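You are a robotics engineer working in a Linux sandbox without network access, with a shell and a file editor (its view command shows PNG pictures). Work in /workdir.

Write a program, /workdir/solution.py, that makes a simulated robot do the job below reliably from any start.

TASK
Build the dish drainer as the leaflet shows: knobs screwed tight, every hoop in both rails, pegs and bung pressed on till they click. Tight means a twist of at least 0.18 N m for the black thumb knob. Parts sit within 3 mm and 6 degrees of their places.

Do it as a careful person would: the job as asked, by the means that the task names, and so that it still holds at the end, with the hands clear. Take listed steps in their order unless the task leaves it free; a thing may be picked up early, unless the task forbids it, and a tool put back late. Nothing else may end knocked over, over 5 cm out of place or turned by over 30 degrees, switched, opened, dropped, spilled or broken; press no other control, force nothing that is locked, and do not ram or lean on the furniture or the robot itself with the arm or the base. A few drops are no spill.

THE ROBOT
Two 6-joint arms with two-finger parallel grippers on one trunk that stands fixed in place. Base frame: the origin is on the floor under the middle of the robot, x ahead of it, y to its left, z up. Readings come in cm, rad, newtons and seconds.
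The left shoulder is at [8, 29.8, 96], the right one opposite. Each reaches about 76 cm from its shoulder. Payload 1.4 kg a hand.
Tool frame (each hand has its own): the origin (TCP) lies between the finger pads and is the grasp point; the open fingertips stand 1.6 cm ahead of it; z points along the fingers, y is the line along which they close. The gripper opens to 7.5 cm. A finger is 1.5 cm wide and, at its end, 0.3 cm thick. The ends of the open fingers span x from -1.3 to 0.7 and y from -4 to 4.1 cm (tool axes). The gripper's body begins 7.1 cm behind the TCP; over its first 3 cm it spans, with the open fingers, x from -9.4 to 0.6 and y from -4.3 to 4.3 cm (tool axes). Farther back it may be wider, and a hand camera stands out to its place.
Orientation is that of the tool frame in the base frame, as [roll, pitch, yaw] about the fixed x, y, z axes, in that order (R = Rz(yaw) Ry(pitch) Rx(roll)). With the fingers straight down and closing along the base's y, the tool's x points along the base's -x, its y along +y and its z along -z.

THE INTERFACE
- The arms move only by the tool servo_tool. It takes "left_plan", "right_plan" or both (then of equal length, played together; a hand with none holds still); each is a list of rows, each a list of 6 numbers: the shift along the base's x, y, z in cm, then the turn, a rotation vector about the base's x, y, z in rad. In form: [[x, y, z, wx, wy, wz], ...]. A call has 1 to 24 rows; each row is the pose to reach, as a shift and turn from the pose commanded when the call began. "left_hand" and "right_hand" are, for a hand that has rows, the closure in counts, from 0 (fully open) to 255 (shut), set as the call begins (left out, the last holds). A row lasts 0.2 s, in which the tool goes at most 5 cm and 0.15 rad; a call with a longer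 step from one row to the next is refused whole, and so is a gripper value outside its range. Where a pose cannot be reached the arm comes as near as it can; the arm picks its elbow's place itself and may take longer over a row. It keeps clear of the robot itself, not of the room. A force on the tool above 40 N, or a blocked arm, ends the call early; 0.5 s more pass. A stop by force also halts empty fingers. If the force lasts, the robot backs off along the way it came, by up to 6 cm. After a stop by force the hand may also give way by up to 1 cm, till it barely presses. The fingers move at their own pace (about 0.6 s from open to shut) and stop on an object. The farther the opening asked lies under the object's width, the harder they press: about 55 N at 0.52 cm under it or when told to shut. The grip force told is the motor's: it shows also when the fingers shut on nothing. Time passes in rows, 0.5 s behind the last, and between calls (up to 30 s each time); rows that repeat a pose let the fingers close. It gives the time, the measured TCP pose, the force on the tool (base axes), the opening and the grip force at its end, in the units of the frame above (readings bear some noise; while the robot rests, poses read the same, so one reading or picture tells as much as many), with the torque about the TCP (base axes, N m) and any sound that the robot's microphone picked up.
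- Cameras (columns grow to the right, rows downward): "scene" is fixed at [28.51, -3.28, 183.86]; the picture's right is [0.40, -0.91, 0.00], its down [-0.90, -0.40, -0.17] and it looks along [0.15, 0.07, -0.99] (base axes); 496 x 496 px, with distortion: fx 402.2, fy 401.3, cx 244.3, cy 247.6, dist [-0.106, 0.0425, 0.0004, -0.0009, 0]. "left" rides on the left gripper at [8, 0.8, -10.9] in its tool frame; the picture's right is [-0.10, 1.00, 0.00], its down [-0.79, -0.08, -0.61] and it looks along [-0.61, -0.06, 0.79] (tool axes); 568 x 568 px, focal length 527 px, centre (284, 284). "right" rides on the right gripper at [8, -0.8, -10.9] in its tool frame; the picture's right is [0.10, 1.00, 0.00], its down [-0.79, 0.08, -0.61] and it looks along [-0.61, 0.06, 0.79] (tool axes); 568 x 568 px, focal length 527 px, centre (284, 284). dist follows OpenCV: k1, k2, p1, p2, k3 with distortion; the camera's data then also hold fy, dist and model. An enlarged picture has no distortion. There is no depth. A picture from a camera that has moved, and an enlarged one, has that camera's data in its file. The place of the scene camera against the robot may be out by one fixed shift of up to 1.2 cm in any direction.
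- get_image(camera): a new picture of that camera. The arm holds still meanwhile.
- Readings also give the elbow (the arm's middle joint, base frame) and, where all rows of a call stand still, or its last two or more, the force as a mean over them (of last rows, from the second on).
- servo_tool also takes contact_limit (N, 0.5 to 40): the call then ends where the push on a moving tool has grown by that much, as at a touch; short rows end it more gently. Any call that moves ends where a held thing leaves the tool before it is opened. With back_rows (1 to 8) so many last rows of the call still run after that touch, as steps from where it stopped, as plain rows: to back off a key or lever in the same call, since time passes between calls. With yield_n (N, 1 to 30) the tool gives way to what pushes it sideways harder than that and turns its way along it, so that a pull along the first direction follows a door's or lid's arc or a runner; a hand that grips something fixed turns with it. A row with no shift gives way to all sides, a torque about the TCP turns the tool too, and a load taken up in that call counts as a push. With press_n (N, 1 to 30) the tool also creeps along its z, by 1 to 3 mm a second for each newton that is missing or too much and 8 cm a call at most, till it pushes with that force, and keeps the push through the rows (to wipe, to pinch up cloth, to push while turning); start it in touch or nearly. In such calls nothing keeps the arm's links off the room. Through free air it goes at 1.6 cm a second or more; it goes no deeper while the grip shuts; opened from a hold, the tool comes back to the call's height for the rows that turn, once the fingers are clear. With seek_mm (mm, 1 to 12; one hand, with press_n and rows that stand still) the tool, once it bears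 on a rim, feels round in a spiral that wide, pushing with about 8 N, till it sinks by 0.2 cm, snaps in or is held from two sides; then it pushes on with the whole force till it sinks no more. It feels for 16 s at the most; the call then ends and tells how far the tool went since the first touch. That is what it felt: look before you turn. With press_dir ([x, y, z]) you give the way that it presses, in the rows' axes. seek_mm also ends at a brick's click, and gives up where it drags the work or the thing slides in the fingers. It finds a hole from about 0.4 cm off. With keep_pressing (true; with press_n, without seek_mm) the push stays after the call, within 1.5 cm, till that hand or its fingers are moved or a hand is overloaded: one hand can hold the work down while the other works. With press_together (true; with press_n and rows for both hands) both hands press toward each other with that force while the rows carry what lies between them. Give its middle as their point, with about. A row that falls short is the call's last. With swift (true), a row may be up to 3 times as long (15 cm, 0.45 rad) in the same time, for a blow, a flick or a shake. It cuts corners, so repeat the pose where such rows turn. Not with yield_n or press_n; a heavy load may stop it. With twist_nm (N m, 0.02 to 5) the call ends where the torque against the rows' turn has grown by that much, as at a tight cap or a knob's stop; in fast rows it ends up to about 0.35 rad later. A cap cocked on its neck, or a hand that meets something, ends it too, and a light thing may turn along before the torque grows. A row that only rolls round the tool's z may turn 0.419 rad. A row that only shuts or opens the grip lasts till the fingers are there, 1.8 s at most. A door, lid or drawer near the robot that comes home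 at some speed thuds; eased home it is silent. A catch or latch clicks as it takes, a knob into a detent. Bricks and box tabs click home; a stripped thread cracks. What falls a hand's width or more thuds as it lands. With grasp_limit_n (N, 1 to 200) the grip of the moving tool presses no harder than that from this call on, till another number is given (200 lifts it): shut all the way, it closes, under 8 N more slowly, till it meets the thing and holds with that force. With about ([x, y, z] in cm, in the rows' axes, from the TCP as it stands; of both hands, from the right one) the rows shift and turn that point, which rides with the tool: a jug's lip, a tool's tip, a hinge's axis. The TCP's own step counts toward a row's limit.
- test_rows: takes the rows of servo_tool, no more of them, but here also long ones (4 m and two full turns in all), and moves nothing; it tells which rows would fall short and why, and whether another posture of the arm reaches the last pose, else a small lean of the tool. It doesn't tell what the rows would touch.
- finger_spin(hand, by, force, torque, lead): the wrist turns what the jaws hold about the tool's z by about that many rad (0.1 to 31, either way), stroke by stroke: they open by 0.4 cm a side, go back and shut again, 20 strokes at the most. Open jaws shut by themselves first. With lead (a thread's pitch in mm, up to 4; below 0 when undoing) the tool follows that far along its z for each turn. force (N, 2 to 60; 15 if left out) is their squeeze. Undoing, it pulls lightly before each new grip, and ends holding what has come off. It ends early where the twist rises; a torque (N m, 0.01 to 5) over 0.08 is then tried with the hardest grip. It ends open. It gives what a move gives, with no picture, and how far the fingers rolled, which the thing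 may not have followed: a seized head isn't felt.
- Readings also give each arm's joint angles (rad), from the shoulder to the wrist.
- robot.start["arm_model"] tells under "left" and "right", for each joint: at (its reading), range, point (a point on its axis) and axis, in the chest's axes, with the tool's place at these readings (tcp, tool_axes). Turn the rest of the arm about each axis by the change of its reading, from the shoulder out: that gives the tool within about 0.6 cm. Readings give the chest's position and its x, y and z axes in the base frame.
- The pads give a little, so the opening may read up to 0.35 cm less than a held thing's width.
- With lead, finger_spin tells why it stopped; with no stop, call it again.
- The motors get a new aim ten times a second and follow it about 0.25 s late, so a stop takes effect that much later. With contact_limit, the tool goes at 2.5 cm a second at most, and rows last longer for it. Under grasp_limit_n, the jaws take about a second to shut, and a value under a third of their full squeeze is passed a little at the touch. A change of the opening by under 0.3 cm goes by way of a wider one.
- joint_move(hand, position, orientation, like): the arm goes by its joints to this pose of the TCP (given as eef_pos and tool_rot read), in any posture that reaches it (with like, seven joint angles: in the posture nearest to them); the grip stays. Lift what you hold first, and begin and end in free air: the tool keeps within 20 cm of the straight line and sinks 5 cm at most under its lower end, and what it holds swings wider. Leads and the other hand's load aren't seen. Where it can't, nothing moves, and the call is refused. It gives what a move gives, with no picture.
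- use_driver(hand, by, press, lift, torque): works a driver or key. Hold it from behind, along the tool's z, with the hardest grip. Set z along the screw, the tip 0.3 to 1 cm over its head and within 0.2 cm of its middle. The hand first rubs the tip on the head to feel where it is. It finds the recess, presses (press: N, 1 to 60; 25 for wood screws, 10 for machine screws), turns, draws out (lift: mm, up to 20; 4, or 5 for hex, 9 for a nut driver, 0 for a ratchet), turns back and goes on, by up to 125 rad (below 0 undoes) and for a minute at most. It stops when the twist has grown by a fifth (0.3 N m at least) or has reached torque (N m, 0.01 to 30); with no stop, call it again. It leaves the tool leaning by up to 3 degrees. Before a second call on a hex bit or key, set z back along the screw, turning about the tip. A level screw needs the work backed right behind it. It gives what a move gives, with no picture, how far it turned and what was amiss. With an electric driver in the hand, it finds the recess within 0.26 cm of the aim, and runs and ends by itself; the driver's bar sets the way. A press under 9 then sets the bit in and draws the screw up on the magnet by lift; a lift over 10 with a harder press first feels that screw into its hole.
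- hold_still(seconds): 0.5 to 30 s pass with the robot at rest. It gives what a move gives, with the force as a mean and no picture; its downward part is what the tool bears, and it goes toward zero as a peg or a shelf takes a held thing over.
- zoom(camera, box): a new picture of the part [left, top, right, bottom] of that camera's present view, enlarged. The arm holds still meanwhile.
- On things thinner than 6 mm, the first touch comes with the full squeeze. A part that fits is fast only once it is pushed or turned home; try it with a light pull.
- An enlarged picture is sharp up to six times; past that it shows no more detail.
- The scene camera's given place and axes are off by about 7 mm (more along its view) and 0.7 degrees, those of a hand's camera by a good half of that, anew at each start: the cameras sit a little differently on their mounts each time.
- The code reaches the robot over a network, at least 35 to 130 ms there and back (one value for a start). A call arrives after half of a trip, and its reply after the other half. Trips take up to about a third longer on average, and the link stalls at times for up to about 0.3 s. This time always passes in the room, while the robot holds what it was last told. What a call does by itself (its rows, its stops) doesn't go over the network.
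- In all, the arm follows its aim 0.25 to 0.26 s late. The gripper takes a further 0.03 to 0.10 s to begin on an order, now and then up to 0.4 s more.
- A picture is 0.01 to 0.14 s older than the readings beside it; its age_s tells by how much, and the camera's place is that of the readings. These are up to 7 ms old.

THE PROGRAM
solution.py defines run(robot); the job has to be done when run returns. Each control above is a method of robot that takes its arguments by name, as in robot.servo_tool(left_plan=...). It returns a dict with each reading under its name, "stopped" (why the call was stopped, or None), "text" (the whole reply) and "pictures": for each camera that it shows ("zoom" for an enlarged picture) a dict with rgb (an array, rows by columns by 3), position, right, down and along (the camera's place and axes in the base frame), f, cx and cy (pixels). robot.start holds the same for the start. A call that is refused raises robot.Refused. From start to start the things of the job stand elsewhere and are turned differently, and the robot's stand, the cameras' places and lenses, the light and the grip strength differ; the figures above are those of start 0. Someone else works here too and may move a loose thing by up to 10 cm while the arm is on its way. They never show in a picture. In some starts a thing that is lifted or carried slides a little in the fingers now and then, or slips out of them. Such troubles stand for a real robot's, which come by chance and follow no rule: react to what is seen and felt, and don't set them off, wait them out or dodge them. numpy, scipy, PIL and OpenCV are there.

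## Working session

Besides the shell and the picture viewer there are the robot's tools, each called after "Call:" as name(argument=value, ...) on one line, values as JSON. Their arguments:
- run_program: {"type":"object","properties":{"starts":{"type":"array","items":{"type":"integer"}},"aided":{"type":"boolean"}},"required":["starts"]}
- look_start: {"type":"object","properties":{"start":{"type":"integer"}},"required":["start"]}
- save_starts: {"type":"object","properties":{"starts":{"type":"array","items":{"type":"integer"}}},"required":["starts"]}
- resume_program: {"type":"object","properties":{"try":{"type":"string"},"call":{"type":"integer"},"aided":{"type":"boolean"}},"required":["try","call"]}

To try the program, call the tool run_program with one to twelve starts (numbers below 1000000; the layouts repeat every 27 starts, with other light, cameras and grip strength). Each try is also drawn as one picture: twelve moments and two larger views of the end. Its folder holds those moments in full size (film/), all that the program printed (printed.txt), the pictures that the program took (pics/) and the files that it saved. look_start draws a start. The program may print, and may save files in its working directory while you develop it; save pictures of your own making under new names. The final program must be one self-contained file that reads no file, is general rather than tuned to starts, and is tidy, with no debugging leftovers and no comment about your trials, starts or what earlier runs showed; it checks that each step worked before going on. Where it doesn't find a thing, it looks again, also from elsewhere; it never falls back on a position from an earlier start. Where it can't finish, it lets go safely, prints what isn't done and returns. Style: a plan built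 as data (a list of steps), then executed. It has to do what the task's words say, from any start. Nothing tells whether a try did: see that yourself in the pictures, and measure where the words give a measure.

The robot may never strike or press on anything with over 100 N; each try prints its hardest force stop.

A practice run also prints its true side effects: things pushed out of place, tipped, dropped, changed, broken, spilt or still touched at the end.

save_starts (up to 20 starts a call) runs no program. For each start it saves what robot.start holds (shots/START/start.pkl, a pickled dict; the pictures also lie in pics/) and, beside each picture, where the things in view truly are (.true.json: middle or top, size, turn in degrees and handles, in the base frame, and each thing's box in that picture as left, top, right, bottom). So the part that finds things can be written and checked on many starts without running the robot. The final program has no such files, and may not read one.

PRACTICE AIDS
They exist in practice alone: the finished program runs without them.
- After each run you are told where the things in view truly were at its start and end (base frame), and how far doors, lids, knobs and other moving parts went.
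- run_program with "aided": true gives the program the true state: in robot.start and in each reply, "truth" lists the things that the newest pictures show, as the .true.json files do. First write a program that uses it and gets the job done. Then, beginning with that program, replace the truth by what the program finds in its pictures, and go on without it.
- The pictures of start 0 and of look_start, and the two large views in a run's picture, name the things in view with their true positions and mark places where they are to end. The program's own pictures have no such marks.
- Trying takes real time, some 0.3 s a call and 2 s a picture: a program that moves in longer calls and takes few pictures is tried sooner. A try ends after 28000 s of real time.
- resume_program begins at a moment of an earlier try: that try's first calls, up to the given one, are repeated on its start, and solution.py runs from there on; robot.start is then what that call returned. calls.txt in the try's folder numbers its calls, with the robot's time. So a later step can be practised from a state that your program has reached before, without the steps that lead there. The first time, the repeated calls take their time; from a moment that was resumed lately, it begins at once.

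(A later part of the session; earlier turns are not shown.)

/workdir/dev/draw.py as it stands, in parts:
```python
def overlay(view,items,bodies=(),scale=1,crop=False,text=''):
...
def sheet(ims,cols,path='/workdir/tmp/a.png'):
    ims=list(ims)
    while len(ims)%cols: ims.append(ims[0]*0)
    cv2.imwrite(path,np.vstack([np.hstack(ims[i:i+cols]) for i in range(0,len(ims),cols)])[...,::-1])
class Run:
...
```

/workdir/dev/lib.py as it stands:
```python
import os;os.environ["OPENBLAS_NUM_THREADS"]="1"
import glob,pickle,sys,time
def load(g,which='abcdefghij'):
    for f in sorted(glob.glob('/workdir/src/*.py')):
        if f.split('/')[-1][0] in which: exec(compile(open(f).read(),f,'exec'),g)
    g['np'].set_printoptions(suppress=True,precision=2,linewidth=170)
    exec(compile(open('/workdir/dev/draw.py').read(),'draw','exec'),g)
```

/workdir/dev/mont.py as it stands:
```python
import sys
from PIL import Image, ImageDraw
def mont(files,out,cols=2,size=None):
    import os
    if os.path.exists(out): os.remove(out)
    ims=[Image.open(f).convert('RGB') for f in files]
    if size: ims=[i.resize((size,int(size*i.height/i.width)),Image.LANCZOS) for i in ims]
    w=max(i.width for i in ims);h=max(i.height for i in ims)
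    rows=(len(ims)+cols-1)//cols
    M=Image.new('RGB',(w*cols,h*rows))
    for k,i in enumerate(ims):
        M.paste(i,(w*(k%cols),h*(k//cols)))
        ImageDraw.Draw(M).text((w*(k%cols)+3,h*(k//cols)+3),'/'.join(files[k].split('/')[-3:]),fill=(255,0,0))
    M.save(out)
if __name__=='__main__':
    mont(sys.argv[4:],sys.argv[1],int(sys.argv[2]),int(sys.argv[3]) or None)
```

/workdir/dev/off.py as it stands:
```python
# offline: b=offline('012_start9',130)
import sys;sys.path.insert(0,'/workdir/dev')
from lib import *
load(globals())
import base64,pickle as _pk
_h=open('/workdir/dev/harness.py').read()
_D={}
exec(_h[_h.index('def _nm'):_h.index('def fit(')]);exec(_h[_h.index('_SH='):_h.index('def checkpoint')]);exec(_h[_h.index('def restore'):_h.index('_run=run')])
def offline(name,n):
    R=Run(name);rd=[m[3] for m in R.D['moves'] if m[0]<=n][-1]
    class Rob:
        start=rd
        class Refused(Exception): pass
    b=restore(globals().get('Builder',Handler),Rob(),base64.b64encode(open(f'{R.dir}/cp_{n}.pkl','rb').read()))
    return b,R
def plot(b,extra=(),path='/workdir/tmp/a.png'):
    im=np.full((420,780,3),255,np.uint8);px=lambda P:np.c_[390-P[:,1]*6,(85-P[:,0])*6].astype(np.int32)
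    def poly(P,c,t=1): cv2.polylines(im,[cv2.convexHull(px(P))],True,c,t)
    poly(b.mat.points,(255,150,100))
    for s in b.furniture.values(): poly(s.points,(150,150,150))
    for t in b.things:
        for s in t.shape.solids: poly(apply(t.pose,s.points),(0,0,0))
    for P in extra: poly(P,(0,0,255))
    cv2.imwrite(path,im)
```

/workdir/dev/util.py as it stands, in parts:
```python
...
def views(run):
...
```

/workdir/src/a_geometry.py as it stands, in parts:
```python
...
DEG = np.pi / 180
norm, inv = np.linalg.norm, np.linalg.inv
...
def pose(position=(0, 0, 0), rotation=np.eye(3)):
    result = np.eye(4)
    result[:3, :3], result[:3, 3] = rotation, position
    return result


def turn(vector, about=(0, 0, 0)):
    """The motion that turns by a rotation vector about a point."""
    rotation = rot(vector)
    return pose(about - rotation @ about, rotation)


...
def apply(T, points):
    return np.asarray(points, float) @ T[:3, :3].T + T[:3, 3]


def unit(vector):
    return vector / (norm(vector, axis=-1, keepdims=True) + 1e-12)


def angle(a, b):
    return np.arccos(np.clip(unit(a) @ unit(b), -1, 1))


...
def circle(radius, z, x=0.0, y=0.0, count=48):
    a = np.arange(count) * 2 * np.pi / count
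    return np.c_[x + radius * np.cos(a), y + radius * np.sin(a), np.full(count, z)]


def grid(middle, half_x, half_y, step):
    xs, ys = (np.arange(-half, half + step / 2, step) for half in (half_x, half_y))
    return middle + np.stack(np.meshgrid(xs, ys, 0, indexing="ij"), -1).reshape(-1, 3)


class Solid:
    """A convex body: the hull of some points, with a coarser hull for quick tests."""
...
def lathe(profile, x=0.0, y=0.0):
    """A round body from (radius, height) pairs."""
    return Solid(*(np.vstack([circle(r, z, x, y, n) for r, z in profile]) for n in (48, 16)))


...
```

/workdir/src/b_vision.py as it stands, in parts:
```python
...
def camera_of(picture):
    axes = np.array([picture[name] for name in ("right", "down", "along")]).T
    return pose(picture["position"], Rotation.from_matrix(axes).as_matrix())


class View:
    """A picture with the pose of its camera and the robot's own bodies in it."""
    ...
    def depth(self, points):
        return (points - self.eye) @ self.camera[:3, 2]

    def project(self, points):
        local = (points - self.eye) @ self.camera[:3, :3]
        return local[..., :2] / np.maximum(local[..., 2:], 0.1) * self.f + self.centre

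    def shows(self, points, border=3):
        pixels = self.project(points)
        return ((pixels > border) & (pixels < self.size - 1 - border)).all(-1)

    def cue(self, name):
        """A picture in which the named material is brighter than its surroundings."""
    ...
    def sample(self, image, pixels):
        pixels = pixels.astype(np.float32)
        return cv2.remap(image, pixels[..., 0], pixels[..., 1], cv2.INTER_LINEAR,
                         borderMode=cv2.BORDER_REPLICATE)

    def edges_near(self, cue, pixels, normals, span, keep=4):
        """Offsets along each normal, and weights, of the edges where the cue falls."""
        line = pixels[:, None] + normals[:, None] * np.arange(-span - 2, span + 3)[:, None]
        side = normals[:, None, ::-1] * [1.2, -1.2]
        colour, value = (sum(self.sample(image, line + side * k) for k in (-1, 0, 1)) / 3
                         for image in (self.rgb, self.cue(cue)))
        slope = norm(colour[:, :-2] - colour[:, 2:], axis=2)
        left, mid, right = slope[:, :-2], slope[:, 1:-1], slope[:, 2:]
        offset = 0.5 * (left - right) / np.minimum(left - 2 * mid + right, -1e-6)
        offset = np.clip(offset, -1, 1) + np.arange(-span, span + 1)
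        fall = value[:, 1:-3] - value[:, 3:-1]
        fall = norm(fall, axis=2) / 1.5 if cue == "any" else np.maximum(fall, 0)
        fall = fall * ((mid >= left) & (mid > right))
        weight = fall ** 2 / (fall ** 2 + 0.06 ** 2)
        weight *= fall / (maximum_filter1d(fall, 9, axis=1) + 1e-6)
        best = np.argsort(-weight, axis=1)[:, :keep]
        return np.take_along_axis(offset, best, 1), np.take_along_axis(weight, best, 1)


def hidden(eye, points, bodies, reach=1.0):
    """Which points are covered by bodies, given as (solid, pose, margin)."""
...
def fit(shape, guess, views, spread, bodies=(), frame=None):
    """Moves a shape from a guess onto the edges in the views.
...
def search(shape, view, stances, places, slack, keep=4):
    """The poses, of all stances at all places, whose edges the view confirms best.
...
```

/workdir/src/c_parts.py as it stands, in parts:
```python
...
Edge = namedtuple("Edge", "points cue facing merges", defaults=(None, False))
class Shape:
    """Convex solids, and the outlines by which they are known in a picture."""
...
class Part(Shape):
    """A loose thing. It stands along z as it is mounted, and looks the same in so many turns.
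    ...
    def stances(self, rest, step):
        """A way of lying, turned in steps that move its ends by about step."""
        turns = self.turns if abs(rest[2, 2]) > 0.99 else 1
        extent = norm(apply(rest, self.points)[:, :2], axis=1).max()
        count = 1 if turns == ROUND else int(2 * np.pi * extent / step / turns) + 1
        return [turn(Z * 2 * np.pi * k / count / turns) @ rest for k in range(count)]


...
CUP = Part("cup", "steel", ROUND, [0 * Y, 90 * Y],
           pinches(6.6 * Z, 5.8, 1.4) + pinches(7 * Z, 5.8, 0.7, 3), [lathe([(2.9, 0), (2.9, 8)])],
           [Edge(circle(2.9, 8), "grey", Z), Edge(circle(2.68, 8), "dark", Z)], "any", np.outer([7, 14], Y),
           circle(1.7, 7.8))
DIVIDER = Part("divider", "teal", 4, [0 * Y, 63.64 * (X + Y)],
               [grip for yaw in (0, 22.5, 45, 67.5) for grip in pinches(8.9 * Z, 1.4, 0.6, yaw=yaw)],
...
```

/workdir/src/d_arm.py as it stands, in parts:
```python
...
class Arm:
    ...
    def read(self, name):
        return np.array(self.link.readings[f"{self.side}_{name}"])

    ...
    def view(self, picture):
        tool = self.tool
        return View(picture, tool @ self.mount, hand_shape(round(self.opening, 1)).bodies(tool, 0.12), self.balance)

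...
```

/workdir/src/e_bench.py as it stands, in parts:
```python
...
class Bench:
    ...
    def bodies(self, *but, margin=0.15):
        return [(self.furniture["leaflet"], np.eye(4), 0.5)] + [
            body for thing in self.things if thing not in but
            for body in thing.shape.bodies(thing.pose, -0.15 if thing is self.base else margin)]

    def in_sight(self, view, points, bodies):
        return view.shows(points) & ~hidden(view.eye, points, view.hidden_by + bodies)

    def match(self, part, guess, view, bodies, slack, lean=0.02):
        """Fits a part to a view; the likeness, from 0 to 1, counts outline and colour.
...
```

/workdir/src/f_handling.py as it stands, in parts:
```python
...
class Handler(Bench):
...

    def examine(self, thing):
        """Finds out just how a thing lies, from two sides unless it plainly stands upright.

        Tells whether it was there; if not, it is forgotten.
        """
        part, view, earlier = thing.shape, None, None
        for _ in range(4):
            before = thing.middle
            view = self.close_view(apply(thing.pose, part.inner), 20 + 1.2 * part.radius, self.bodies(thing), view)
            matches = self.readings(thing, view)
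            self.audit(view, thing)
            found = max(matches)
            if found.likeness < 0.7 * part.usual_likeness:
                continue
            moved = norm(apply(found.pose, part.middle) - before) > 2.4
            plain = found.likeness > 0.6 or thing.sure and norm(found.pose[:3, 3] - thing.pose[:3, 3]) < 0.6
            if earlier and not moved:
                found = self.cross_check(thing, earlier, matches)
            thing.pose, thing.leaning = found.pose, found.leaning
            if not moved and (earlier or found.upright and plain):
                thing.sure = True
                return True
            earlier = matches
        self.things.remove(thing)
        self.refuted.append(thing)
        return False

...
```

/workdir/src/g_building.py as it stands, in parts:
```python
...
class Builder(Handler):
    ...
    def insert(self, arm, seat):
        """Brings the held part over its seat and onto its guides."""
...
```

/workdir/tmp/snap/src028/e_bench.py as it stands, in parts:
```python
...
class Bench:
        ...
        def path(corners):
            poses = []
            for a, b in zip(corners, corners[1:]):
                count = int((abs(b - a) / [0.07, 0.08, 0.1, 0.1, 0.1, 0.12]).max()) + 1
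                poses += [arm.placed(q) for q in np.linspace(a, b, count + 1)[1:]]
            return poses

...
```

```bash
cd /workdir && cat dev/harness.py; sed -n 285,350p runs/046_start1043/calls.txt | tr '\n' ';'; nproc; grep -n "def circle" -A6 src/a_geometry.py
```

```text
# ================= DEV HARNESS
import pickle as _pk, sys as _sys, time as _time, traceback as _tb
np.set_printoptions(suppress=True,precision=2,linewidth=200)
_D=dict(views=[],fits=[],calls=0,pics=0,log=open('log.txt','w'),moves=[],t=0)
def say(*a): print(f"[{_D['calls']} p{_D['pics']-1} {_D['t']:.0f}s]",*a,file=_D['log'],flush=True)
def _six(v): return np.asarray(v)*[1,1,1,57.3,57.3,57.3]
_call=Link.call
class _Over(Exception): pass
_T0=_time.time()
def _c(self,name,**k):
    if _time.time()-_T0>globals().get('LIMIT',5000): raise _Over()
    try: r=_call(self,name,**k)
    except Trouble as e: say('REFUSED',e);raise
    if name=='joint_move' and (r['time_s']-_D['t']>1.6 or norm(np.subtract(k['position'],r[k['hand']+'_eef_pos']))>.25): say('JM',r['time_s']-_D['t'],np.subtract(r[k['hand']+'_eef_pos'],k['position']))
    _D['calls']+=1;_D['t']=r.get('time_s',_D['t'])
    for p in r.get('pictures',{}).values(): p['n']=_D['pics'];p['cam']=k.get('camera');_D['pics']+=1
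    if r.get('truth') and r.get('pictures'): _D.setdefault('truth',[]).append((_D['calls'],_D['pics']-1,r['truth']))
    L=[l for l in r['text'].split('\n') if l and not l.startswith(('left_','right_','chest','time_s','stops so far')) and 'allow a turn' not in l]
    if r['stopped'] or L and name not in('get_image','zoom'): say('REPLY',name,bool(r['stopped']),L)
    if 'left_eef_pos' in r: _D['moves'].append((_D['calls'],name,{a:b for a,b in k.items() if 'plan' not in a},{a:b for a,b in r.items() if a not in('pictures','text','truth')}))
    return r
Link.call=_c
_vinit=View.__init__
def _v(self,picture,camera,hidden_by=(),balance=1.):
    _vinit(self,picture,camera,hidden_by,balance);self.id=len(_D['views'])
    if 'n' not in picture: return
    _D['views'].append(dict({a:b for a,b in picture.items() if a!='rgb'},camera=camera,balance=balance,hidden=[(s.points if len(s.points)<60 else s.points[::3],T,m) for s,T,m in hidden_by]))
View.__init__=_v
_fit=fit
def _nm(shape): return getattr(shape,'name',None) or next((k for k,v in globals().items() if v is shape),type(shape).__name__)
def fit(shape,guess,views,spread,bodies=(),frame=None):
    f=_fit(shape,guess,views,spread,bodies,frame)
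    _D['fits'].append(dict(shape=_nm(shape),guess=guess,views=[v.id for v in views],spread=spread,frame=frame,pose=f.pose,support=f.support,count=f.count,call=_D['calls'],by=_sys._getframe(1).f_code.co_name,info=f.information))
    say(f"  fit#{len(_D['fits'])-1} {_D['fits'][-1]['by']} {_nm(shape)} s={f.support:.2f} n={f.count} at {f.pose[:3,3]} d={_six(change(guess,f.pose))}")
    return f
def _dump(): _pk.dump({k:_D[k] for k in _D if k!='log'},open('log.pkl','wb'))
def _fmt(a):
    if isinstance(a,Thing): return f"{_nm(a.shape)}@{a.pose[:3,3]} T{angle(a.pose[:3,2],Z)/DEG:.0f}"
    if isinstance(a,Arm): return a.side
    if isinstance(a,View): return f"v{a.id}"
    if isinstance(a,np.ndarray): return str(a[:3,3]) if a.shape==(4,4) else str(a) if a.size<7 else ''
    if isinstance(a,Move): return f"move({a.arm.side} c={a.cost:.1f} g={a.grip.cost:.2f} z0={(a.start@a.approach.tool)[:3,2]} to {a.end[:3,3]} x1={(a.end@a.grip.tool)[:3,0]})"
    if isinstance(a,(str,int,float)): return f"{a:.2f}" if isinstance(a,float) else str(a)
    return getattr(a,'name','')
def _wrap(cls,n):
    f=getattr(cls,n)
    def g(self,*a,**k):
        say(n.upper(),*map(_fmt,a))
        try: r=f(self,*a,**k)
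        except Trouble as e:
            if not hasattr(e,'said'): e.said=1;say('TROUBLE in',n,e)
            raise
        if isinstance(r,np.ndarray): say('  ->',_six(r))
        elif isinstance(r,(float,bool,np.bool_)) and not(n=='examine' and r): say('  ->',_fmt(r) or r)
        return r
    setattr(cls,n,g)
for _n in 'survey examine grasp put_down let_go set_aside pull_base check_place recover inspect tighten stow regrip snap'.split(): _wrap(Builder,_n)
def _around(n):
    f=getattr(Builder,n)
    def g(self,arm,seat,*a,**k):
        if n=='enter': say('   ready',self.standoff(arm,seat).ravel())
        r=f(self,arm,seat,*a,**k)
        say('  ',n,r if n=='enter' else '',self.standoff(arm,seat).ravel(),'hold',_six(change(inv(arm.grip.tool),arm.hold)),'F',arm.read('contact_force'),arm.read('torque')[2],self.link.heard);return r
    setattr(Builder,n,g)
for _n in('sight','enter'): _around(_n)
_aud=Builder.audit
def _au(self,view,*but):
    was={t:t.sure for t in self.things};r=_aud(self,view,*but)
    for t in was:
        if was[t]!=t.sure: say('AUDIT','sure' if t.sure else 'GONE',_fmt(t))
    return r
Builder.audit=_au
_att=Builder.attempt
def _a(self,step):
    say('=====',step.name);r=_att(self,step)
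    if self.all_of(STAND) and not globals().get('MOCK'): checkpoint(self,step.name);_dump()
    elif not r and self.all_of(STAND): checkpoint(self);__import__('os').rename(f"cp_{_D['calls']}.pkl",'end.pkl')
    return r
Builder.attempt=_a
_play=Arm.play
def _p(self,*a,**k):
    r=_play(self,*a,**k)
    if _sys._getframe(1).f_code.co_name in('tighten','screw'): say('   turn',k,r,'M',self.read('torque'),'F',self.read('contact_force'),'lag',_six(change(self.order,self.reading))[5].round(1),'j6',self.read('joint angles')[6])
    return r
Arm.play=_p
_SH={_nm(s):s for s in [BASE,HOOP,*STOCK]}
def checkpoint(b,name=''):
    s={k:v for k,v in b.__dict__.items() if k not in('refuted','at_work','link','arms','things','base','stand','furniture','mat','whole_scene')}
    w=b.whole_scene;th=lambda t:dict(t.__dict__,shape=_nm(t.shape))
    st={k:v for k,v in b.link.robot.start.items() if k!='pictures'};st['pictures']={c:dict(p,rgb=p['rgb'].shape) for c,p in b.link.robot.start['pictures'].items()}
    _pk.dump(dict(s=s,start=st,arms=[{k:v for k,v in a.__dict__.items() if k in('order','given_mount','errors','balance','waiting_yaw')} for a in b.arms],things=[th(t) for t in b.things],furn={k:v.points for k,v in b.furniture.items()},mat=b.mat.points,whole=(w.f,w.centre,w.raw.shape,w.camera),calls=_D['calls']),open(f"cp_{_D['calls']}.pkl",'wb'));say('CHECKPOINT',_D['calls'],name)
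def restore(cls,robot,data):
    import base64;c=_pk.loads(base64.b64decode(data));now=robot.start;st=c['start']
    for p in st['pictures'].values(): p['rgb']=np.zeros(p['rgb'],np.uint8)
    class R:
        start=st
        def __getattr__(s,n): return getattr(robot,n)
    b=cls(R());b.link.readings=now;b.__dict__.update(c['s']);b.things=[];_D['calls']=c['calls']
    if 'left_eef_pos' not in now: b.link.call('hold_still',seconds=.5)
    for a,d in zip(b.arms,c['arms']): a.__dict__.update(d)
    for d in c['things']: t=Thing(None,None);t.sure=True;t.__dict__.update(d,shape=_SH[d['shape']]);b.things.append(t)
    b.mat_yaw=b.mat_yaw or 0.;b.base=b.things[0];b.stand=b.all_of(STAND)[0];b.furniture={k:Solid(v) for k,v in c['furn'].items()};b.mat=Solid(c['mat']);f,ce,sh,cam=c['whole']
    b.whole_scene=View(dict(rgb=np.zeros(sh,np.uint8),f=f,cx=ce[0]+.5,cy=ce[1]+.5),cam)
    return b
_run=run
def run(robot):
    global _T0;t=_T0=_time.time()
    try: _run(robot)
    except Exception: _tb.print_exc(file=_sys.stdout)
    finally: print('calls',_D['calls'],'pics',_D['pics'],'sim',_D['t'],'real',round(_time.time()-t),'cpu',round(_time.process_time()));_dump()
_seating=Builder.seating
def _se(self,*a):
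    r=_seating(self,*a)
    if _sys._getframe(1).f_code.co_name=='straighten': say('   held lean',r is not None and round(r[3]/DEG,1))
    return r
Builder.seating=_se
285 689.1 s servo_tool;286 690.5 s servo_tool;287 696.1 s servo_tool;288 697.8 s servo_tool;289 697.9 s get_image;290 700.5 s servo_tool;291 701.5 s servo_tool;292 704.0 s servo_tool;293 705.2 s servo_tool;294 710.7 s servo_tool;295 713.5 s servo_tool;296 713.5 s get_image;297 717.2 s servo_tool;298 717.3 s get_image;299 724.2 s servo_tool;300 724.2 s get_image;301 727.4 s servo_tool;302 732.8 s servo_tool;303 733.6 s servo_tool;304 733.6 s get_image;305 737.0 s servo_tool;306 737.1 s get_image;307 738.3 s servo_tool;308 739.6 s servo_tool;309 741.2 s servo_tool;310 743.0 s servo_tool;311 745.8 s servo_tool;312 745.8 s get_image;313 748.3 s servo_tool;314 748.3 s get_image;315 750.0 s servo_tool;316 751.5 s servo_tool;317 753.1 s servo_tool;318 754.5 s servo_tool;319 756.6 s servo_tool;320 756.7 s get_image;321 758.0 s servo_tool;322 760.5 s servo_tool;323 760.6 s get_image;324 765.5 s servo_tool;325 766.7 s servo_tool;326 767.5 s joint_move;327 772.9 s servo_tool;328 774.1 s servo_tool;329 774.1 s get_image;330 777.6 s servo_tool;331 780.8 s servo_tool;332 780.9 s get_image;333 784.4 s servo_tool;334 784.4 s get_image;335 785.7 s servo_tool;336 786.8 s servo_tool;337 788.6 s servo_tool;338 794.0 s servo_tool;339 795.0 s servo_tool;340 795.0 s get_image;341 797.9 s servo_tool;342 797.9 s get_image;343 800.0 s servo_tool;344 801.5 s servo_tool;345 803.1 s servo_tool;346 804.4 s servo_tool;347 806.6 s servo_tool;348 806.6 s get_image;349 808.4 s servo_tool;350 808.4 s get_image;2
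98:def circle(radius, z, x=0.0, y=0.0, count=48):
99-    a = np.arange(count) * 2 * np.pi / count
100-    return np.c_[x + radius * np.cos(a), y + radius * np.sin(a), np.full(count, z)]
101-
102-
103-def grid(middle, half_x, half_y, step):
104-    xs, ys = (np.arange(-half, half + step / 2, step) for half in (half_x, half_y))
```

```bash
cd /workdir && cat dev/draw.py | head -40; ls runs/045_start413 | head -40 | tr '\n' ' '; cat dev/show.py
```

```text
def overlay(view,items,bodies=(),scale=1,crop=False,text=''):
    im=cv2.resize(np.clip(view.rgb,0,255).astype(np.uint8),None,fx=scale,fy=scale,interpolation=cv2.INTER_CUBIC);U=[]
    for shape,T,col in items:
        P,N,c=shape.visible_edges(T,view,bodies);u=(view.project(P)+.5)*scale-.5;U.append(u)
        for a in u: cv2.circle(im,tuple(int(round(x*16)) for x in a),12,col,-1,cv2.LINE_AA,4)
    U=np.vstack(U) if U else []
    if crop and len(U):
        c=(U.min(0)+U.max(0))/2;r=int(min((U.max(0)-U.min(0)).max()*.6+12,im.shape[0]/2));c=np.clip(c,r,im.shape[0]-r).astype(int)
        im=im[c[1]-r:c[1]+r,c[0]-r:c[0]+r]
    if crop: im=cv2.resize(im,(crop,crop),interpolation=cv2.INTER_AREA)
    im=np.ascontiguousarray(im)
    if text: cv2.putText(im,text,(3,12),0,.42,(0,0,0),3);cv2.putText(im,text,(3,12),0,.42,(255,255,0),1)
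    return im
def sheet(ims,cols,path='/workdir/tmp/a.png'):
    ims=list(ims)
    while len(ims)%cols: ims.append(ims[0]*0)
    cv2.imwrite(path,np.vstack([np.hstack(ims[i:i+cols]) for i in range(0,len(ims),cols)])[...,::-1])
class Run:
    balance=1.
    def __init__(s,name):
        s.dir=sorted(glob.glob(f'/workdir/runs/{name}'))[-1];s.D=pickle.load(open(s.dir+'/log.pkl','rb'))
        s.files=sorted([f for f in glob.glob(s.dir+'/pics/*.png') if not f.split('/')[-1].startswith('000_')],key=lambda f:int(f.split('/')[-1].split('_')[0]))
        s.views=s.D['views'];s.fits=s.D['fits']
    def view(s,k):
        v=s.views[k]
        return View(dict(v,rgb=cv2.imread(s.files[v['n']])[...,::-1]),v['camera'],[(Solid(p),T,m) for p,T,m in v['hidden']],v.get('balance',s.balance))
    def pic(s,n): return s.view(max(k for k,v in enumerate(s.views) if v['n']==n))
def six(v): return np.asarray(v)*[1,1,1,57.3,57.3,57.3]
calls.txt cp_1015.pkl cp_1076.pkl cp_1099.pkl cp_1137.pkl cp_1138.pkl cp_199.pkl cp_321.pkl cp_350.pkl cp_375.pkl cp_481.pkl cp_592.pkl cp_683.pkl cp_769.pkl cp_791.pkl cp_818.pkl cp_846.pkl cp_873.pkl cp_898.pkl cp_922.pkl cp_965.pkl cp_991.pkl film film.png log.pkl log.txt pics printed.txt solution.py # show.py run cols size pic[:fit,fit] ...
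exec(open('/workdir/dev/off.py').read())
R=Run(sys.argv[1]);ims=[];n=int(sys.argv[3])
SH=dict(_SH,Assembly=Assembly([(BASE,np.eye(4))]+[(RAIL,s.pose) for s in SEATS[:2]]),MAT=MAT,LEAFLET=LEAFLET)
for a in sys.argv[4:]:
    p,*fs=a.replace(':',',').split(',');crop=p.endswith('c');p=p.rstrip('c')
    v=R.pic(int(p));it=[(SH[R.fits[int(k)]['shape']],R.fits[int(k)]['pose'],c) for k,c in zip(fs,[(255,0,0),(0,255,0),(255,0,255)])]
    ims.append(cv2.resize(overlay(v,it,text=a,scale=3 if crop else 1,crop=crop and n),(n,n),interpolation=cv2.INTER_AREA))
sheet(ims,int(sys.argv[2]))
```

```bash
cd /workdir && cat dev/off.py; cat > dev/cupdots.py <<'E'
import sys;sys.path.insert(0,'/workdir/dev')
from lib import *
load(globals())
out=[]
for d in sorted(glob.glob('runs/0[34]*_start*/log.pkl')):
    R=Run(d.split('/')[1]);best={}
    for f in R.fits:
        if f['shape']=='cup' and f['by']=='match' and R.views[f['views'][0]].get('cam') in('left','right') if f['views'][0]<len(R.views) else False:
            k=f['views'][0];e=(f['support']-.35)*f['count']
            if f['support']>.55 and e>best.get(k,(20,))[0]: best[k]=(e,f)
    for k,(e,f) in best.items():
        v=R.views[k]
        if norm(v['camera'][:3,3]-f['pose'][:3,3])<42 and v['n']<len(R.files): out.append((R.dir,R.files[v['n']],v,f['pose'],f['support']))
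pickle.dump(out,open('tmp/cups.pkl','wb'));print(len(out),sum(o[3][2,2]<.5 for o in out),{o[0][-14:] for o in out if o[3][2,2]<.5})
E
time python dev/cupdots.py
```

```text
# offline: b=offline('012_start9',130)
import sys;sys.path.insert(0,'/workdir/dev')
from lib import *
load(globals())
import base64,pickle as _pk
_h=open('/workdir/dev/harness.py').read()
_D={}
exec(_h[_h.index('def _nm'):_h.index('def fit(')]);exec(_h[_h.index('_SH='):_h.index('def checkpoint')]);exec(_h[_h.index('def restore'):_h.index('_run=run')])
def offline(name,n):
    R=Run(name);rd=[m[3] for m in R.D['moves'] if m[0]<=n][-1]
    class Rob:
        start=rd
        class Refused(Exception): pass
    b=restore(globals().get('Builder',Handler),Rob(),base64.b64encode(open(f'{R.dir}/cp_{n}.pkl','rb').read()))
    return b,R
def plot(b,extra=(),path='/workdir/tmp/a.png'):
    im=np.full((420,780,3),255,np.uint8);px=lambda P:np.c_[390-P[:,1]*6,(85-P[:,0])*6].astype(np.int32)
    def poly(P,c,t=1): cv2.polylines(im,[cv2.convexHull(px(P))],True,c,t)
    poly(b.mat.points,(255,150,100))
    for s in b.furniture.values(): poly(s.points,(150,150,150))
    for t in b.things:
        for s in t.shape.solids: poly(apply(t.pose,s.points),(0,0,0))
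    for P in extra: poly(P,(0,0,255))
    cv2.imwrite(path,im)
530 7 {'s/042_start300'}
real	0m8.426s
user	0m7.671s
sys	0m0.184s
```

```bash
cd /workdir && cat > dev/cupdots2.py <<'E'
import sys,json;sys.path.insert(0,'/workdir/dev')
from lib import *
load(globals())
out=pickle.load(open('tmp/cups.pkl','rb'))
def vw(o):
    v=o[2];return View(dict(v,rgb=cv2.imread(o[1])[...,::-1]),v['camera'],[(Solid(p),T,m) for p,T,m in v['hidden']],v['balance'])
def unwrap(view,T):
    eye=apply(inv(T),view.eye);a=np.arctan2(eye[1],eye[0])+np.linspace(-1,1,59)
    z=np.linspace(0,8,81)
    P=np.stack(np.broadcast_arrays(2.9*np.cos(a),2.9*np.sin(a),z[:,None]),-1)
    return view.sample(view.rgb,view.project(apply(T,P)))
if __name__=='__main__':
    rng=np.random.default_rng(0)
    sel=[o for o in out if o[3][2,2]<.5]+[out[i] for i in rng.choice(len(out),53,replace=False)]
    ims=[cv2.copyMakeBorder(cv2.resize(unwrap(vw(o),o[3])[::-1].clip(0,255).astype(np.uint8),None,fx=2,fy=2),2,2,2,2,0) for o in sel]
    sheet(ims,12)
    prof=np.mean([np.log(unwrap(vw(o),o[3]).mean(2)+12).mean(1) for o in out[::3] if o[3][2,2]>.9],0)
    print(np.c_[np.linspace(0,8,81),prof].T)
E
python dev/cupdots2.py
```

```text
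[[0.   0.1  0.2  0.3  0.4  0.5  0.6  0.7  0.8  0.9  1.   1.1  1.2  1.3  1.4  1.5  1.6  1.7  1.8  1.9  2.   2.1  2.2  2.3  2.4  2.5  2.6  2.7  2.8  2.9  3.   3.1  3.2
  3.3  3.4  3.5  3.6  3.7  3.8  3.9  4.   4.1  4.2  4.3  4.4  4.5  4.6  4.7  4.8  4.9  5.   5.1  5.2  5.3  5.4  5.5  5.6  5.7  5.8  5.9  6.   6.1  6.2  6.3  6.4  6.5
  6.6  6.7  6.8  6.9  7.   7.1  7.2  7.3  7.4  7.5  7.6  7.7  7.8  7.9  8.  ]
 [4.16 4.13 4.12 4.13 4.15 4.17 4.19 4.22 4.24 4.27 4.29 4.31 4.33 4.34 4.36 4.37 4.39 4.4  4.41 4.41 4.42 4.43 4.43 4.44 4.44 4.45 4.45 4.43 4.39 4.33 4.31 4.34 4.41
  4.47 4.5  4.5  4.51 4.51 4.52 4.53 4.53 4.52 4.46 4.39 4.37 4.4  4.49 4.56 4.59 4.59 4.6  4.6  4.61 4.61 4.62 4.61 4.53 4.45 4.43 4.47 4.58 4.67 4.68 4.69 4.7  4.7
  4.71 4.71 4.72 4.73 4.73 4.74 4.75 4.75 4.76 4.77 4.77 4.78 4.78 4.8  4.92]]
```

View /workdir/tmp/a.png

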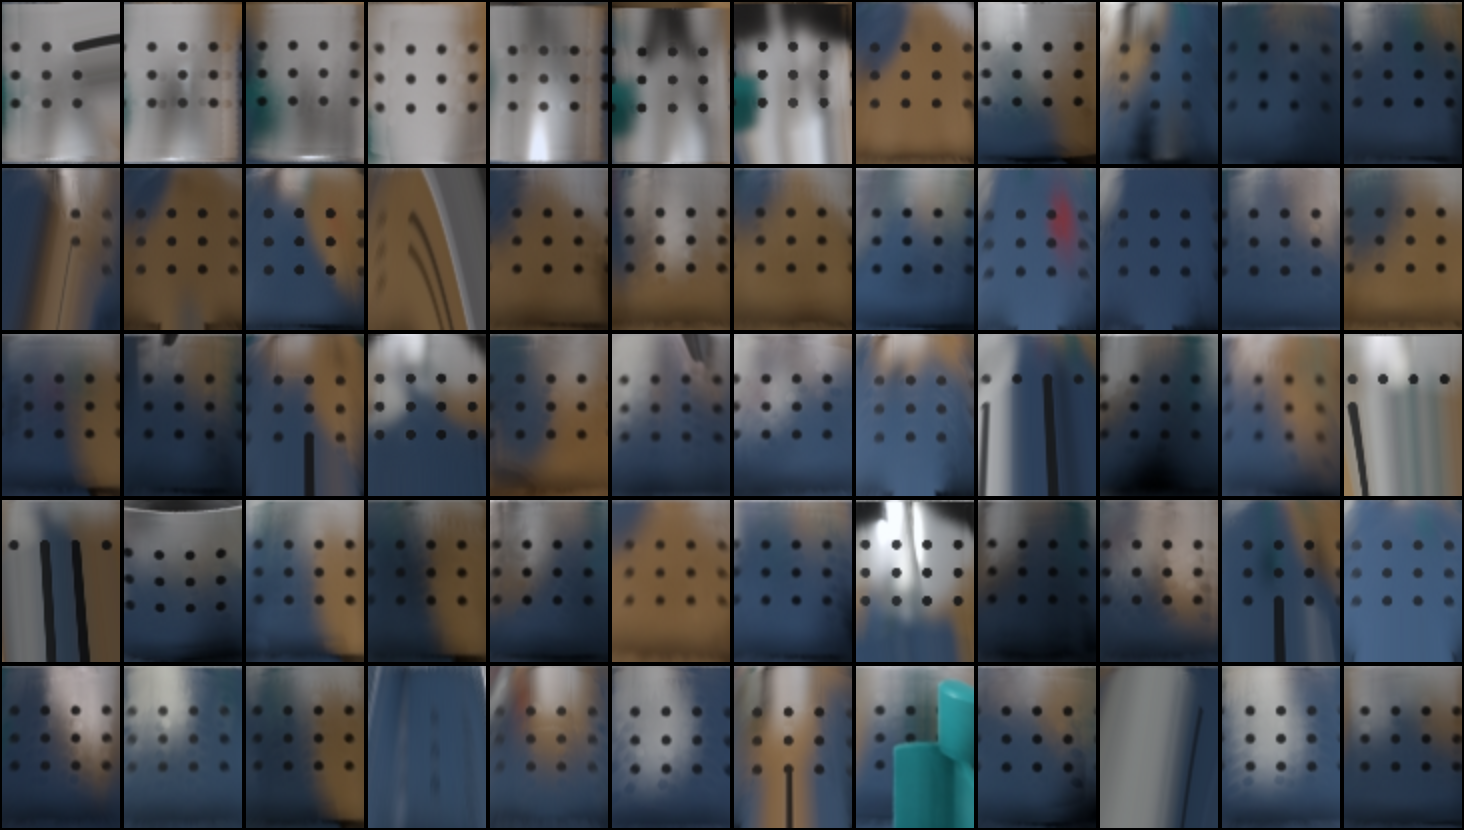

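```bash
cd /workdir && cat > dev/cupdots3.py <<'E'
__name__='x'
exec(open('dev/cupdots2.py').read())
ROWS=np.vstack([circle(2.9,z+d,count=144) for z in(3.0,4.4,5.8) for d in(-.15,0,.15)])
def spots(self,points,size):
    pixels=int(size*self.f/self.depth(points).mean())|1
    image=cv2.morphologyEx(self.cue("light"),cv2.MORPH_BLACKHAT,np.ones((pixels,pixels),np.uint8))
    return self.sample(image,self.project(points)[None])[0]
FLIP=turn(np.pi*X,CUP.middle)
def holes(view,T):
    P=apply(T,ROWS)
    seen=view.shows(P)&~hidden(view.eye,P,view.hidden_by+CUP.bodies(T,-0.05))
    facing=(unit(view.eye-P)*((ROWS*[1,1,0])@T[:3,:3].T)).sum(1)/2.9>.35
    seen&=facing
    return spots(view,P,0.9)[seen].sum()/(seen.sum()+50)
def cupshape(c):
    return Shape([lathe([(2.9-c,0),(2.9,c),(2.9,8)])],[Edge(circle(2.9, 8), "grey", Z), Edge(circle(2.68, 8), "dark", Z)], "any")
r=[]
for o in out:
    v=vw(o);r.append((holes(v,o[3]),holes(v,o[3]@FLIP),o[3][2,2],o[4],angle(v.eye-o[3][:3,3],o[3][:3,2])/DEG))
r=np.array(r);print('lying',r[r[:,2]<.5]);d=r[:,0]-r[:,1]
print(np.percentile(d*100,[0,1,2,5,10,25,50,90]),(d<0).sum())
for i in np.argsort(d)[:14]: print(out[i][1][-40:],r[i]*[100,100,1,1,1])
ims=[]
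for n in(409,412,414,1019,1021,1024,1026,1039,1041,1043):
    f=f'runs/046_start1043/pics/{n}_right';p=json.load(open(f+'.json'));p['rgb']=cv2.imread(f+'.png')[...,::-1]
    v=View(p,camera_of(p));up=n>1030
    rest=CUP.rests[0 if up else 1]
    G=search(CUP,v,CUP.stances(rest,.7),grid(np.array([44,-32,74.7]) if up else np.array([55,-37,74.7]),10,10,.5),.4,6)
    F=[fit(CUP,g,[v],(.5,.5,.7,3,3,5),(),pose(apply(g,CUP.middle))) for g in G]
    F=[fit(CUP,g.pose,[v],(.3,.3,.5,3,3,3),(),pose(apply(g.pose,CUP.middle))) for g in F]
    b=max(F,key=lambda f:(f.support-.35)*f.count)
    for nm,sh in(('plain',CUP),('ch.2',cupshape(.2)),('ch.3',cupshape(.3))):
      for T in(b.pose,b.pose@FLIP):
        g=fit(sh,T,[v],(.3,.3,.3,2,2,3),(),pose(apply(T,CUP.middle)))
        print(n,nm,'axis',g.pose[:3,2],round(g.support,2),g.count,'holes %.1f flipped %.1f'%(100*holes(v,g.pose),100*holes(v,g.pose@FLIP)))
    ims.append(overlay(v,[(CUP,b.pose,(255,0,0))],scale=2,crop=360,text=str(n)))
sheet(ims,5)
E
time python dev/cupdots3.py
```

```text
lying [[  0.2    0.01   0.01   0.9   80.47]
 [  0.24   0.01   0.01   0.94  85.03]
 [  0.18   0.02   0.03   0.82  93.83]
 [  0.17   0.01  -0.04   0.8  124.91]
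 [  0.14   0.01  -0.02   0.82  67.31]
 [  0.11   0.03  -0.01   0.68  78.42]
 [  0.22   0.03  -0.     0.83  73.23]]
[-9.36  0.    0.    0.56  7.5  12.09 14.95 20.33] 1
ir/runs/037_start177/pics/1042_right.png [ 1.43 10.79  0.98  0.8  61.07]
dir/runs/045_start429/pics/133_right.png [ 0.    0.    1.    0.82 27.68]
kdir/runs/033_start91/pics/837_right.png [ 0.    0.    1.    0.65 15.65]
kdir/runs/033_start91/pics/259_right.png [ 0.    0.    1.    0.68 20.85]
dir/runs/045_start415/pics/178_right.png [0.   0.   1.   0.78 6.29]
dir/runs/045_start415/pics/310_right.png [ 0.    0.    1.    0.68 21.11]
dir/runs/042_start307/pics/284_right.png [ 0.    0.    1.    0.65 20.22]
ir/runs/043_start318/pics/1019_right.png [ 0.    0.    1.    0.57 19.84]
dir/runs/042_start225/pics/177_right.png [ 0.    0.    1.    0.69 14.06]
dir/runs/043_start309/pics/869_right.png [0.   0.   1.   0.72 8.26]
ir/runs/042_start225/pics/1027_right.png [ 0.    0.    1.    0.6  19.48]
dir/runs/042_start225/pics/838_right.png [ 0.    0.    1.    0.75 20.95]
dir/runs/043_start309/pics/867_right.png [0.   0.   1.   0.72 7.11]
kdir/runs/042_start52/pics/157_right.png [ 0.    0.    1.    0.73 28.82]
409 plain axis [-0.49 -0.86 -0.12] 0.54 63 holes 3.1 flipped 3.4
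409 plain axis [0.49 0.86 0.12] 0.54 63 holes 3.4 flipped 3.1
409 ch.2 axis [-0.5  -0.86 -0.12] 0.52 62 holes 3.0 flipped 3.5
409 ch.2 axis [0.49 0.86 0.12] 0.53 62 holes 3.4 flipped 3.1
409 ch.3 axis [-0.49 -0.86 -0.12] 0.52 62 holes 3.0 flipped 3.6
409 ch.3 axis [0.49 0.86 0.12] 0.53 62 holes 3.4 flipped 3.1
412 plain axis [ 0.92 -0.38  0.03] 0.41 62 holes 0.0 flipped 0.0
412 plain axis [-0.92  0.39 -0.02] 0.21 172 holes 0.0 flipped 0.0
412 ch.2 axis [ 0.92 -0.38  0.04] 0.41 62 holes 0.0 flipped 0.0
412 ch.2 axis [-0.92  0.38 -0.02] 0.21 172 holes 0.0 flipped 0.0
412 ch.3 axis [ 0.92 -0.38  0.04] 0.43 62 holes 0.0 flipped 0.0
412 ch.3 axis [-0.92  0.39 -0.03] 0.21 172 holes 0.0 flipped 0.0
414 plain axis [ 0.28  0.96 -0.03] 0.57 78 holes 5.8 flipped 5.0
414 plain axis [-0.28 -0.96  0.03] 0.57 78 holes 5.0 flipped 5.8
414 ch.2 axis [ 0.27  0.96 -0.03] 0.57 77 holes 4.3 flipped 6.4
414 ch.2 axis [-0.27 -0.96  0.03] 0.56 78 holes 5.3 flipped 5.4
414 ch.3 axis [ 0.26  0.97 -0.03] 0.55 77 holes 3.8 flipped 7.2
414 ch.3 axis [-0.28 -0.96  0.03] 0.55 77 holes 4.9 flipped 5.7
1019 plain axis [ 0.31  0.95 -0.02] 0.7 73 holes 3.3 flipped 21.5
1019 plain axis [-0.31 -0.95  0.02] 0.7 73 holes 21.5 flipped 3.3
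1019 ch.2 axis [ 0.32  0.95 -0.03] 0.7 73 holes 3.4 flipped 21.0
1019 ch.2 axis [-0.32 -0.95  0.02] 0.74 73 holes 21.6 flipped 3.2
1019 ch.3 axis [ 0.32  0.95 -0.03] 0.68 73 holes 3.5 flipped 20.6
1019 ch.3 axis [-0.31 -0.95  0.02] 0.73 73 holes 21.6 flipped 3.2
1021 plain axis [ 0.32  0.95 -0.07] 0.83 73 holes 0.7 flipped 18.9
1021 plain axis [-0.32 -0.94  0.04] 0.56 165 holes 19.7 flipped 0.8
1021 ch.2 axis [ 0.32  0.94 -0.07] 0.75 72 holes 0.8 flipped 19.7
1021 ch.2 axis [-0.33 -0.94  0.04] 0.49 165 holes 20.2 flipped 0.9
1021 ch.3 axis [ 0.33  0.94 -0.07] 0.7 72 holes 0.8 flipped 19.8
1021 ch.3 axis [-0.33 -0.94  0.04] 0.47 164 holes 20.2 flipped 0.8
1024 plain axis [-0.31 -0.95  0.03] 0.79 102 holes 23.7 flipped 3.0
1024 plain axis [ 0.31  0.95 -0.03] 0.79 102 holes 3.0 flipped 23.7
1024 ch.2 axis [-0.31 -0.95  0.04] 0.87 101 holes 23.8 flipped 3.1
1024 ch.2 axis [ 0.31  0.95 -0.05] 0.85 102 holes 2.9 flipped 23.6
1024 ch.3 axis [-0.31 -0.95  0.03] 0.9 101 holes 23.9 flipped 3.2
1024 ch.3 axis [ 0.31  0.95 -0.06] 0.83 101 holes 2.9 flipped 22.9
1026 plain axis [-0.31 -0.95  0.05] 0.88 89 holes 23.5 flipped 2.7
1026 plain axis [ 0.31  0.95 -0.05] 0.88 89 holes 2.7 flipped 23.5
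1026 ch.2 axis [-0.31 -0.95  0.05] 0.93 89 holes 24.1 flipped 2.7
1026 ch.2 axis [ 0.31  0.95 -0.05] 0.89 89 holes 2.7 flipped 23.5
1026 ch.3 axis [-0.31 -0.95  0.04] 0.91 89 holes 23.9 flipped 2.7
1026 ch.3 axis [ 0.31  0.95 -0.05] 0.89 89 holes 2.7 flipped 23.5Traceback (most recent call last):
  File "/workdir/dev/cupdots3.py", line 25, in <module>
    f=f'runs/046_start1043/pics/{n}_right';p=json.load(open(f+'.json'));p['rgb']=cv2.imread(f+'.png')[...,::-1]
                                                       ~~~~^^^^^^^^^^^
FileNotFoundError: [Errno 2] No such file or directory: 'runs/046_start1043/pics/1039_right.json'

real	0m16.460s
user	0m14.660s
sys	0m0.932s
```

View /workdir/tmp/a.png

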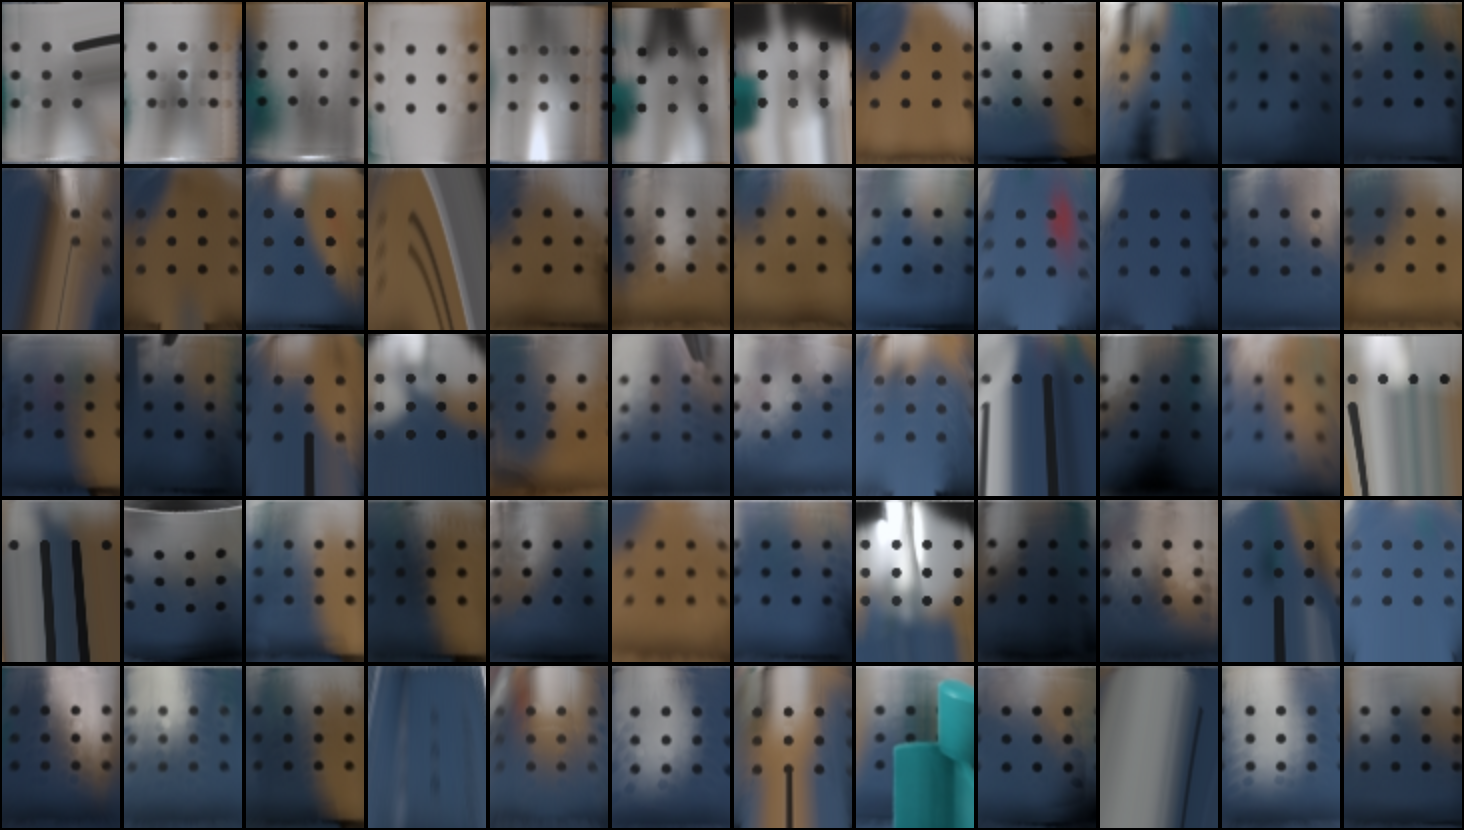

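```bash
cd /workdir && python - <<'E'
import re
def sub(f,a,b):
    s=open(f).read();assert s.count(a)==1,(f,a);open(f,'w').write(s.replace(a,b))
sub('src/b_vision.py','''    def edges_near(self, cue,''','''    def spots(self, points, size):
        """How much the picture is darkened at each point by spots that are smaller than size."""
        width = int(size * self.f / norm(points - self.eye, axis=1).mean()) | 1
        image = cv2.morphologyEx(self.cue("light"), cv2.MORPH_BLACKHAT, np.ones((width, width), np.uint8))
        return self.sample(image, self.project(points)[None])[0]

    def edges_near(self, cue,''')
sub('src/c_parts.py','''DIVIDER = Part(''','''CUP_HOLES = np.vstack([circle(2.9, row + z, count=144) for row in (3.0, 4.4, 5.8) for z in (-0.15, 0, 0.15)])
DIVIDER = Part(''')
sub('src/f_handling.py','''    def examine(self, thing):
''','''    def find_mouth(self, cup, views):
        """The ends of a lying cup look alike; the mouth is the one that the rows of holes are nearer to."""
        bodies, reverse = self.bodies(cup), turn(np.pi * X, CUP.middle)

        def holes(view, T):
            points = apply(T, CUP_HOLES)
            facing = (unit(apply(inv(T), view.eye) - CUP_HOLES) * unit(CUP_HOLES * [1, 1, 0])).sum(1) > 0.35
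            seen = facing & self.in_sight(view, points, bodies)
            return view.spots(points, 0.9)[seen].sum() / (seen.sum() + 50)

        matches = [self.match(CUP, cup.pose, view, bodies, 0.35) for view in views]
        if sum(m.support ** 2 * (holes(m.view, m.pose) - holes(m.view, m.pose @ reverse)) for m in matches) < 0:
            cup.pose = cup.pose @ reverse

    def examine(self, thing):
''')
sub('src/f_handling.py','''            if not moved and (earlier or found.upright and plain):
                thing.sure = True
''','''            if not moved and (earlier or found.upright and plain):
                if part is CUP and abs(thing.pose[2, 2]) < 0.5:
                    self.find_mouth(thing, [earlier[0].view, view])
                thing.sure = True
''')
import glob,json
calls=[l.split() for l in open('runs/046_start1043/calls.txt')]
calls=[c for c in calls if c[3] in('get_image','zoom')]
fs=sorted([f for f in glob.glob('runs/046_start1043/pics/*.json') if '/000_' not in f],key=lambda f:int(f.split('/')[-1].split('_')[0]))
for c,f in zip(calls,fs):
    n=int(f.split('/')[-1].split('_')[0])
    if 280<n<372: print(c,f[-16:],json.load(open(f))['position'])
E
grep -n "def unit" -A3 src/a_geometry.py; P=runs/046_start1043/pics; python dev/mont.py tmp/a.png 3 568 $P/298_right.png $P/300_right.png $P/342_right.png; ls runs/046_start1043/film
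```

```text
['239', '592.1', 's', 'get_image'] s/282_right.json [43.77, -15.33, 92.74]
['254', '620.6', 's', 'get_image'] s/298_right.json [29.73, -47.76, 94.72]
['256', '627.2', 's', 'get_image'] s/300_right.json [17.05, -53.98, 98.89]
['259', '633.9', 's', 'get_image'] s/303_right.json [33.0, -52.93, 89.49]
['261', '637.4', 's', 'get_image'] s/305_right.json [33.54, -53.43, 85.43]
['267', '651.3', 's', 'get_image'] s/312_right.json [43.93, -14.79, 92.28]
['269', '653.8', 's', 'get_image'] s/314_right.json [44.28, -14.58, 90.88]
['275', '662.2', 's', 'get_image'] s/320_right.json [44.5, -14.16, 86.99]
['277', '664.3', 's', 'get_image'] s/322_right.json [44.56, -14.16, 87.12]
['279', '666.4', 's', 'get_image'] s/324_right.json [44.52, -14.17, 87.04]
['281', '683.6', 's', 'get_image'] s/327_right.json [44.68, -14.35, 87.04]
['289', '697.9', 's', 'get_image'] s/335_right.json [52.84, -4.04, 89.72]
['296', '713.5', 's', 'get_image'] s/342_right.json [38.73, -46.17, 99.08]
['298', '717.3', 's', 'get_image'] s/344_right.json [42.31, -40.09, 96.7]
['300', '724.2', 's', 'get_image'] s/347_right.json [28.85, -10.15, 98.91]
['304', '733.6', 's', 'get_image'] s/351_right.json [52.19, -29.21, 91.18]
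['306', '737.1', 's', 'get_image'] s/353_right.json [52.32, -29.42, 87.11]
['312', '745.8', 's', 'get_image'] s/359_right.json [44.48, -12.87, 93.35]
['314', '748.3', 's', 'get_image'] s/361_right.json [44.59, -13.01, 92.07]
['320', '756.7', 's', 'get_image'] s/367_right.json [44.41, -13.03, 87.54]
['323', '760.6', 's', 'get_image'] s/370_right.json [44.56, -13.05, 91.76]
61:def unit(vector):
62-    return vector / (norm(vector, axis=-1, keepdims=True) + 1e-12)
63-
64-
00_0s.png
01_58s.png
02_144s.png
03_238s.png
04_383s.png
05_766s.png
06_944s.png
07_1300s.png
08_1609s.png
09_1980s.png
10_2701s.png
11_2946s.png
```

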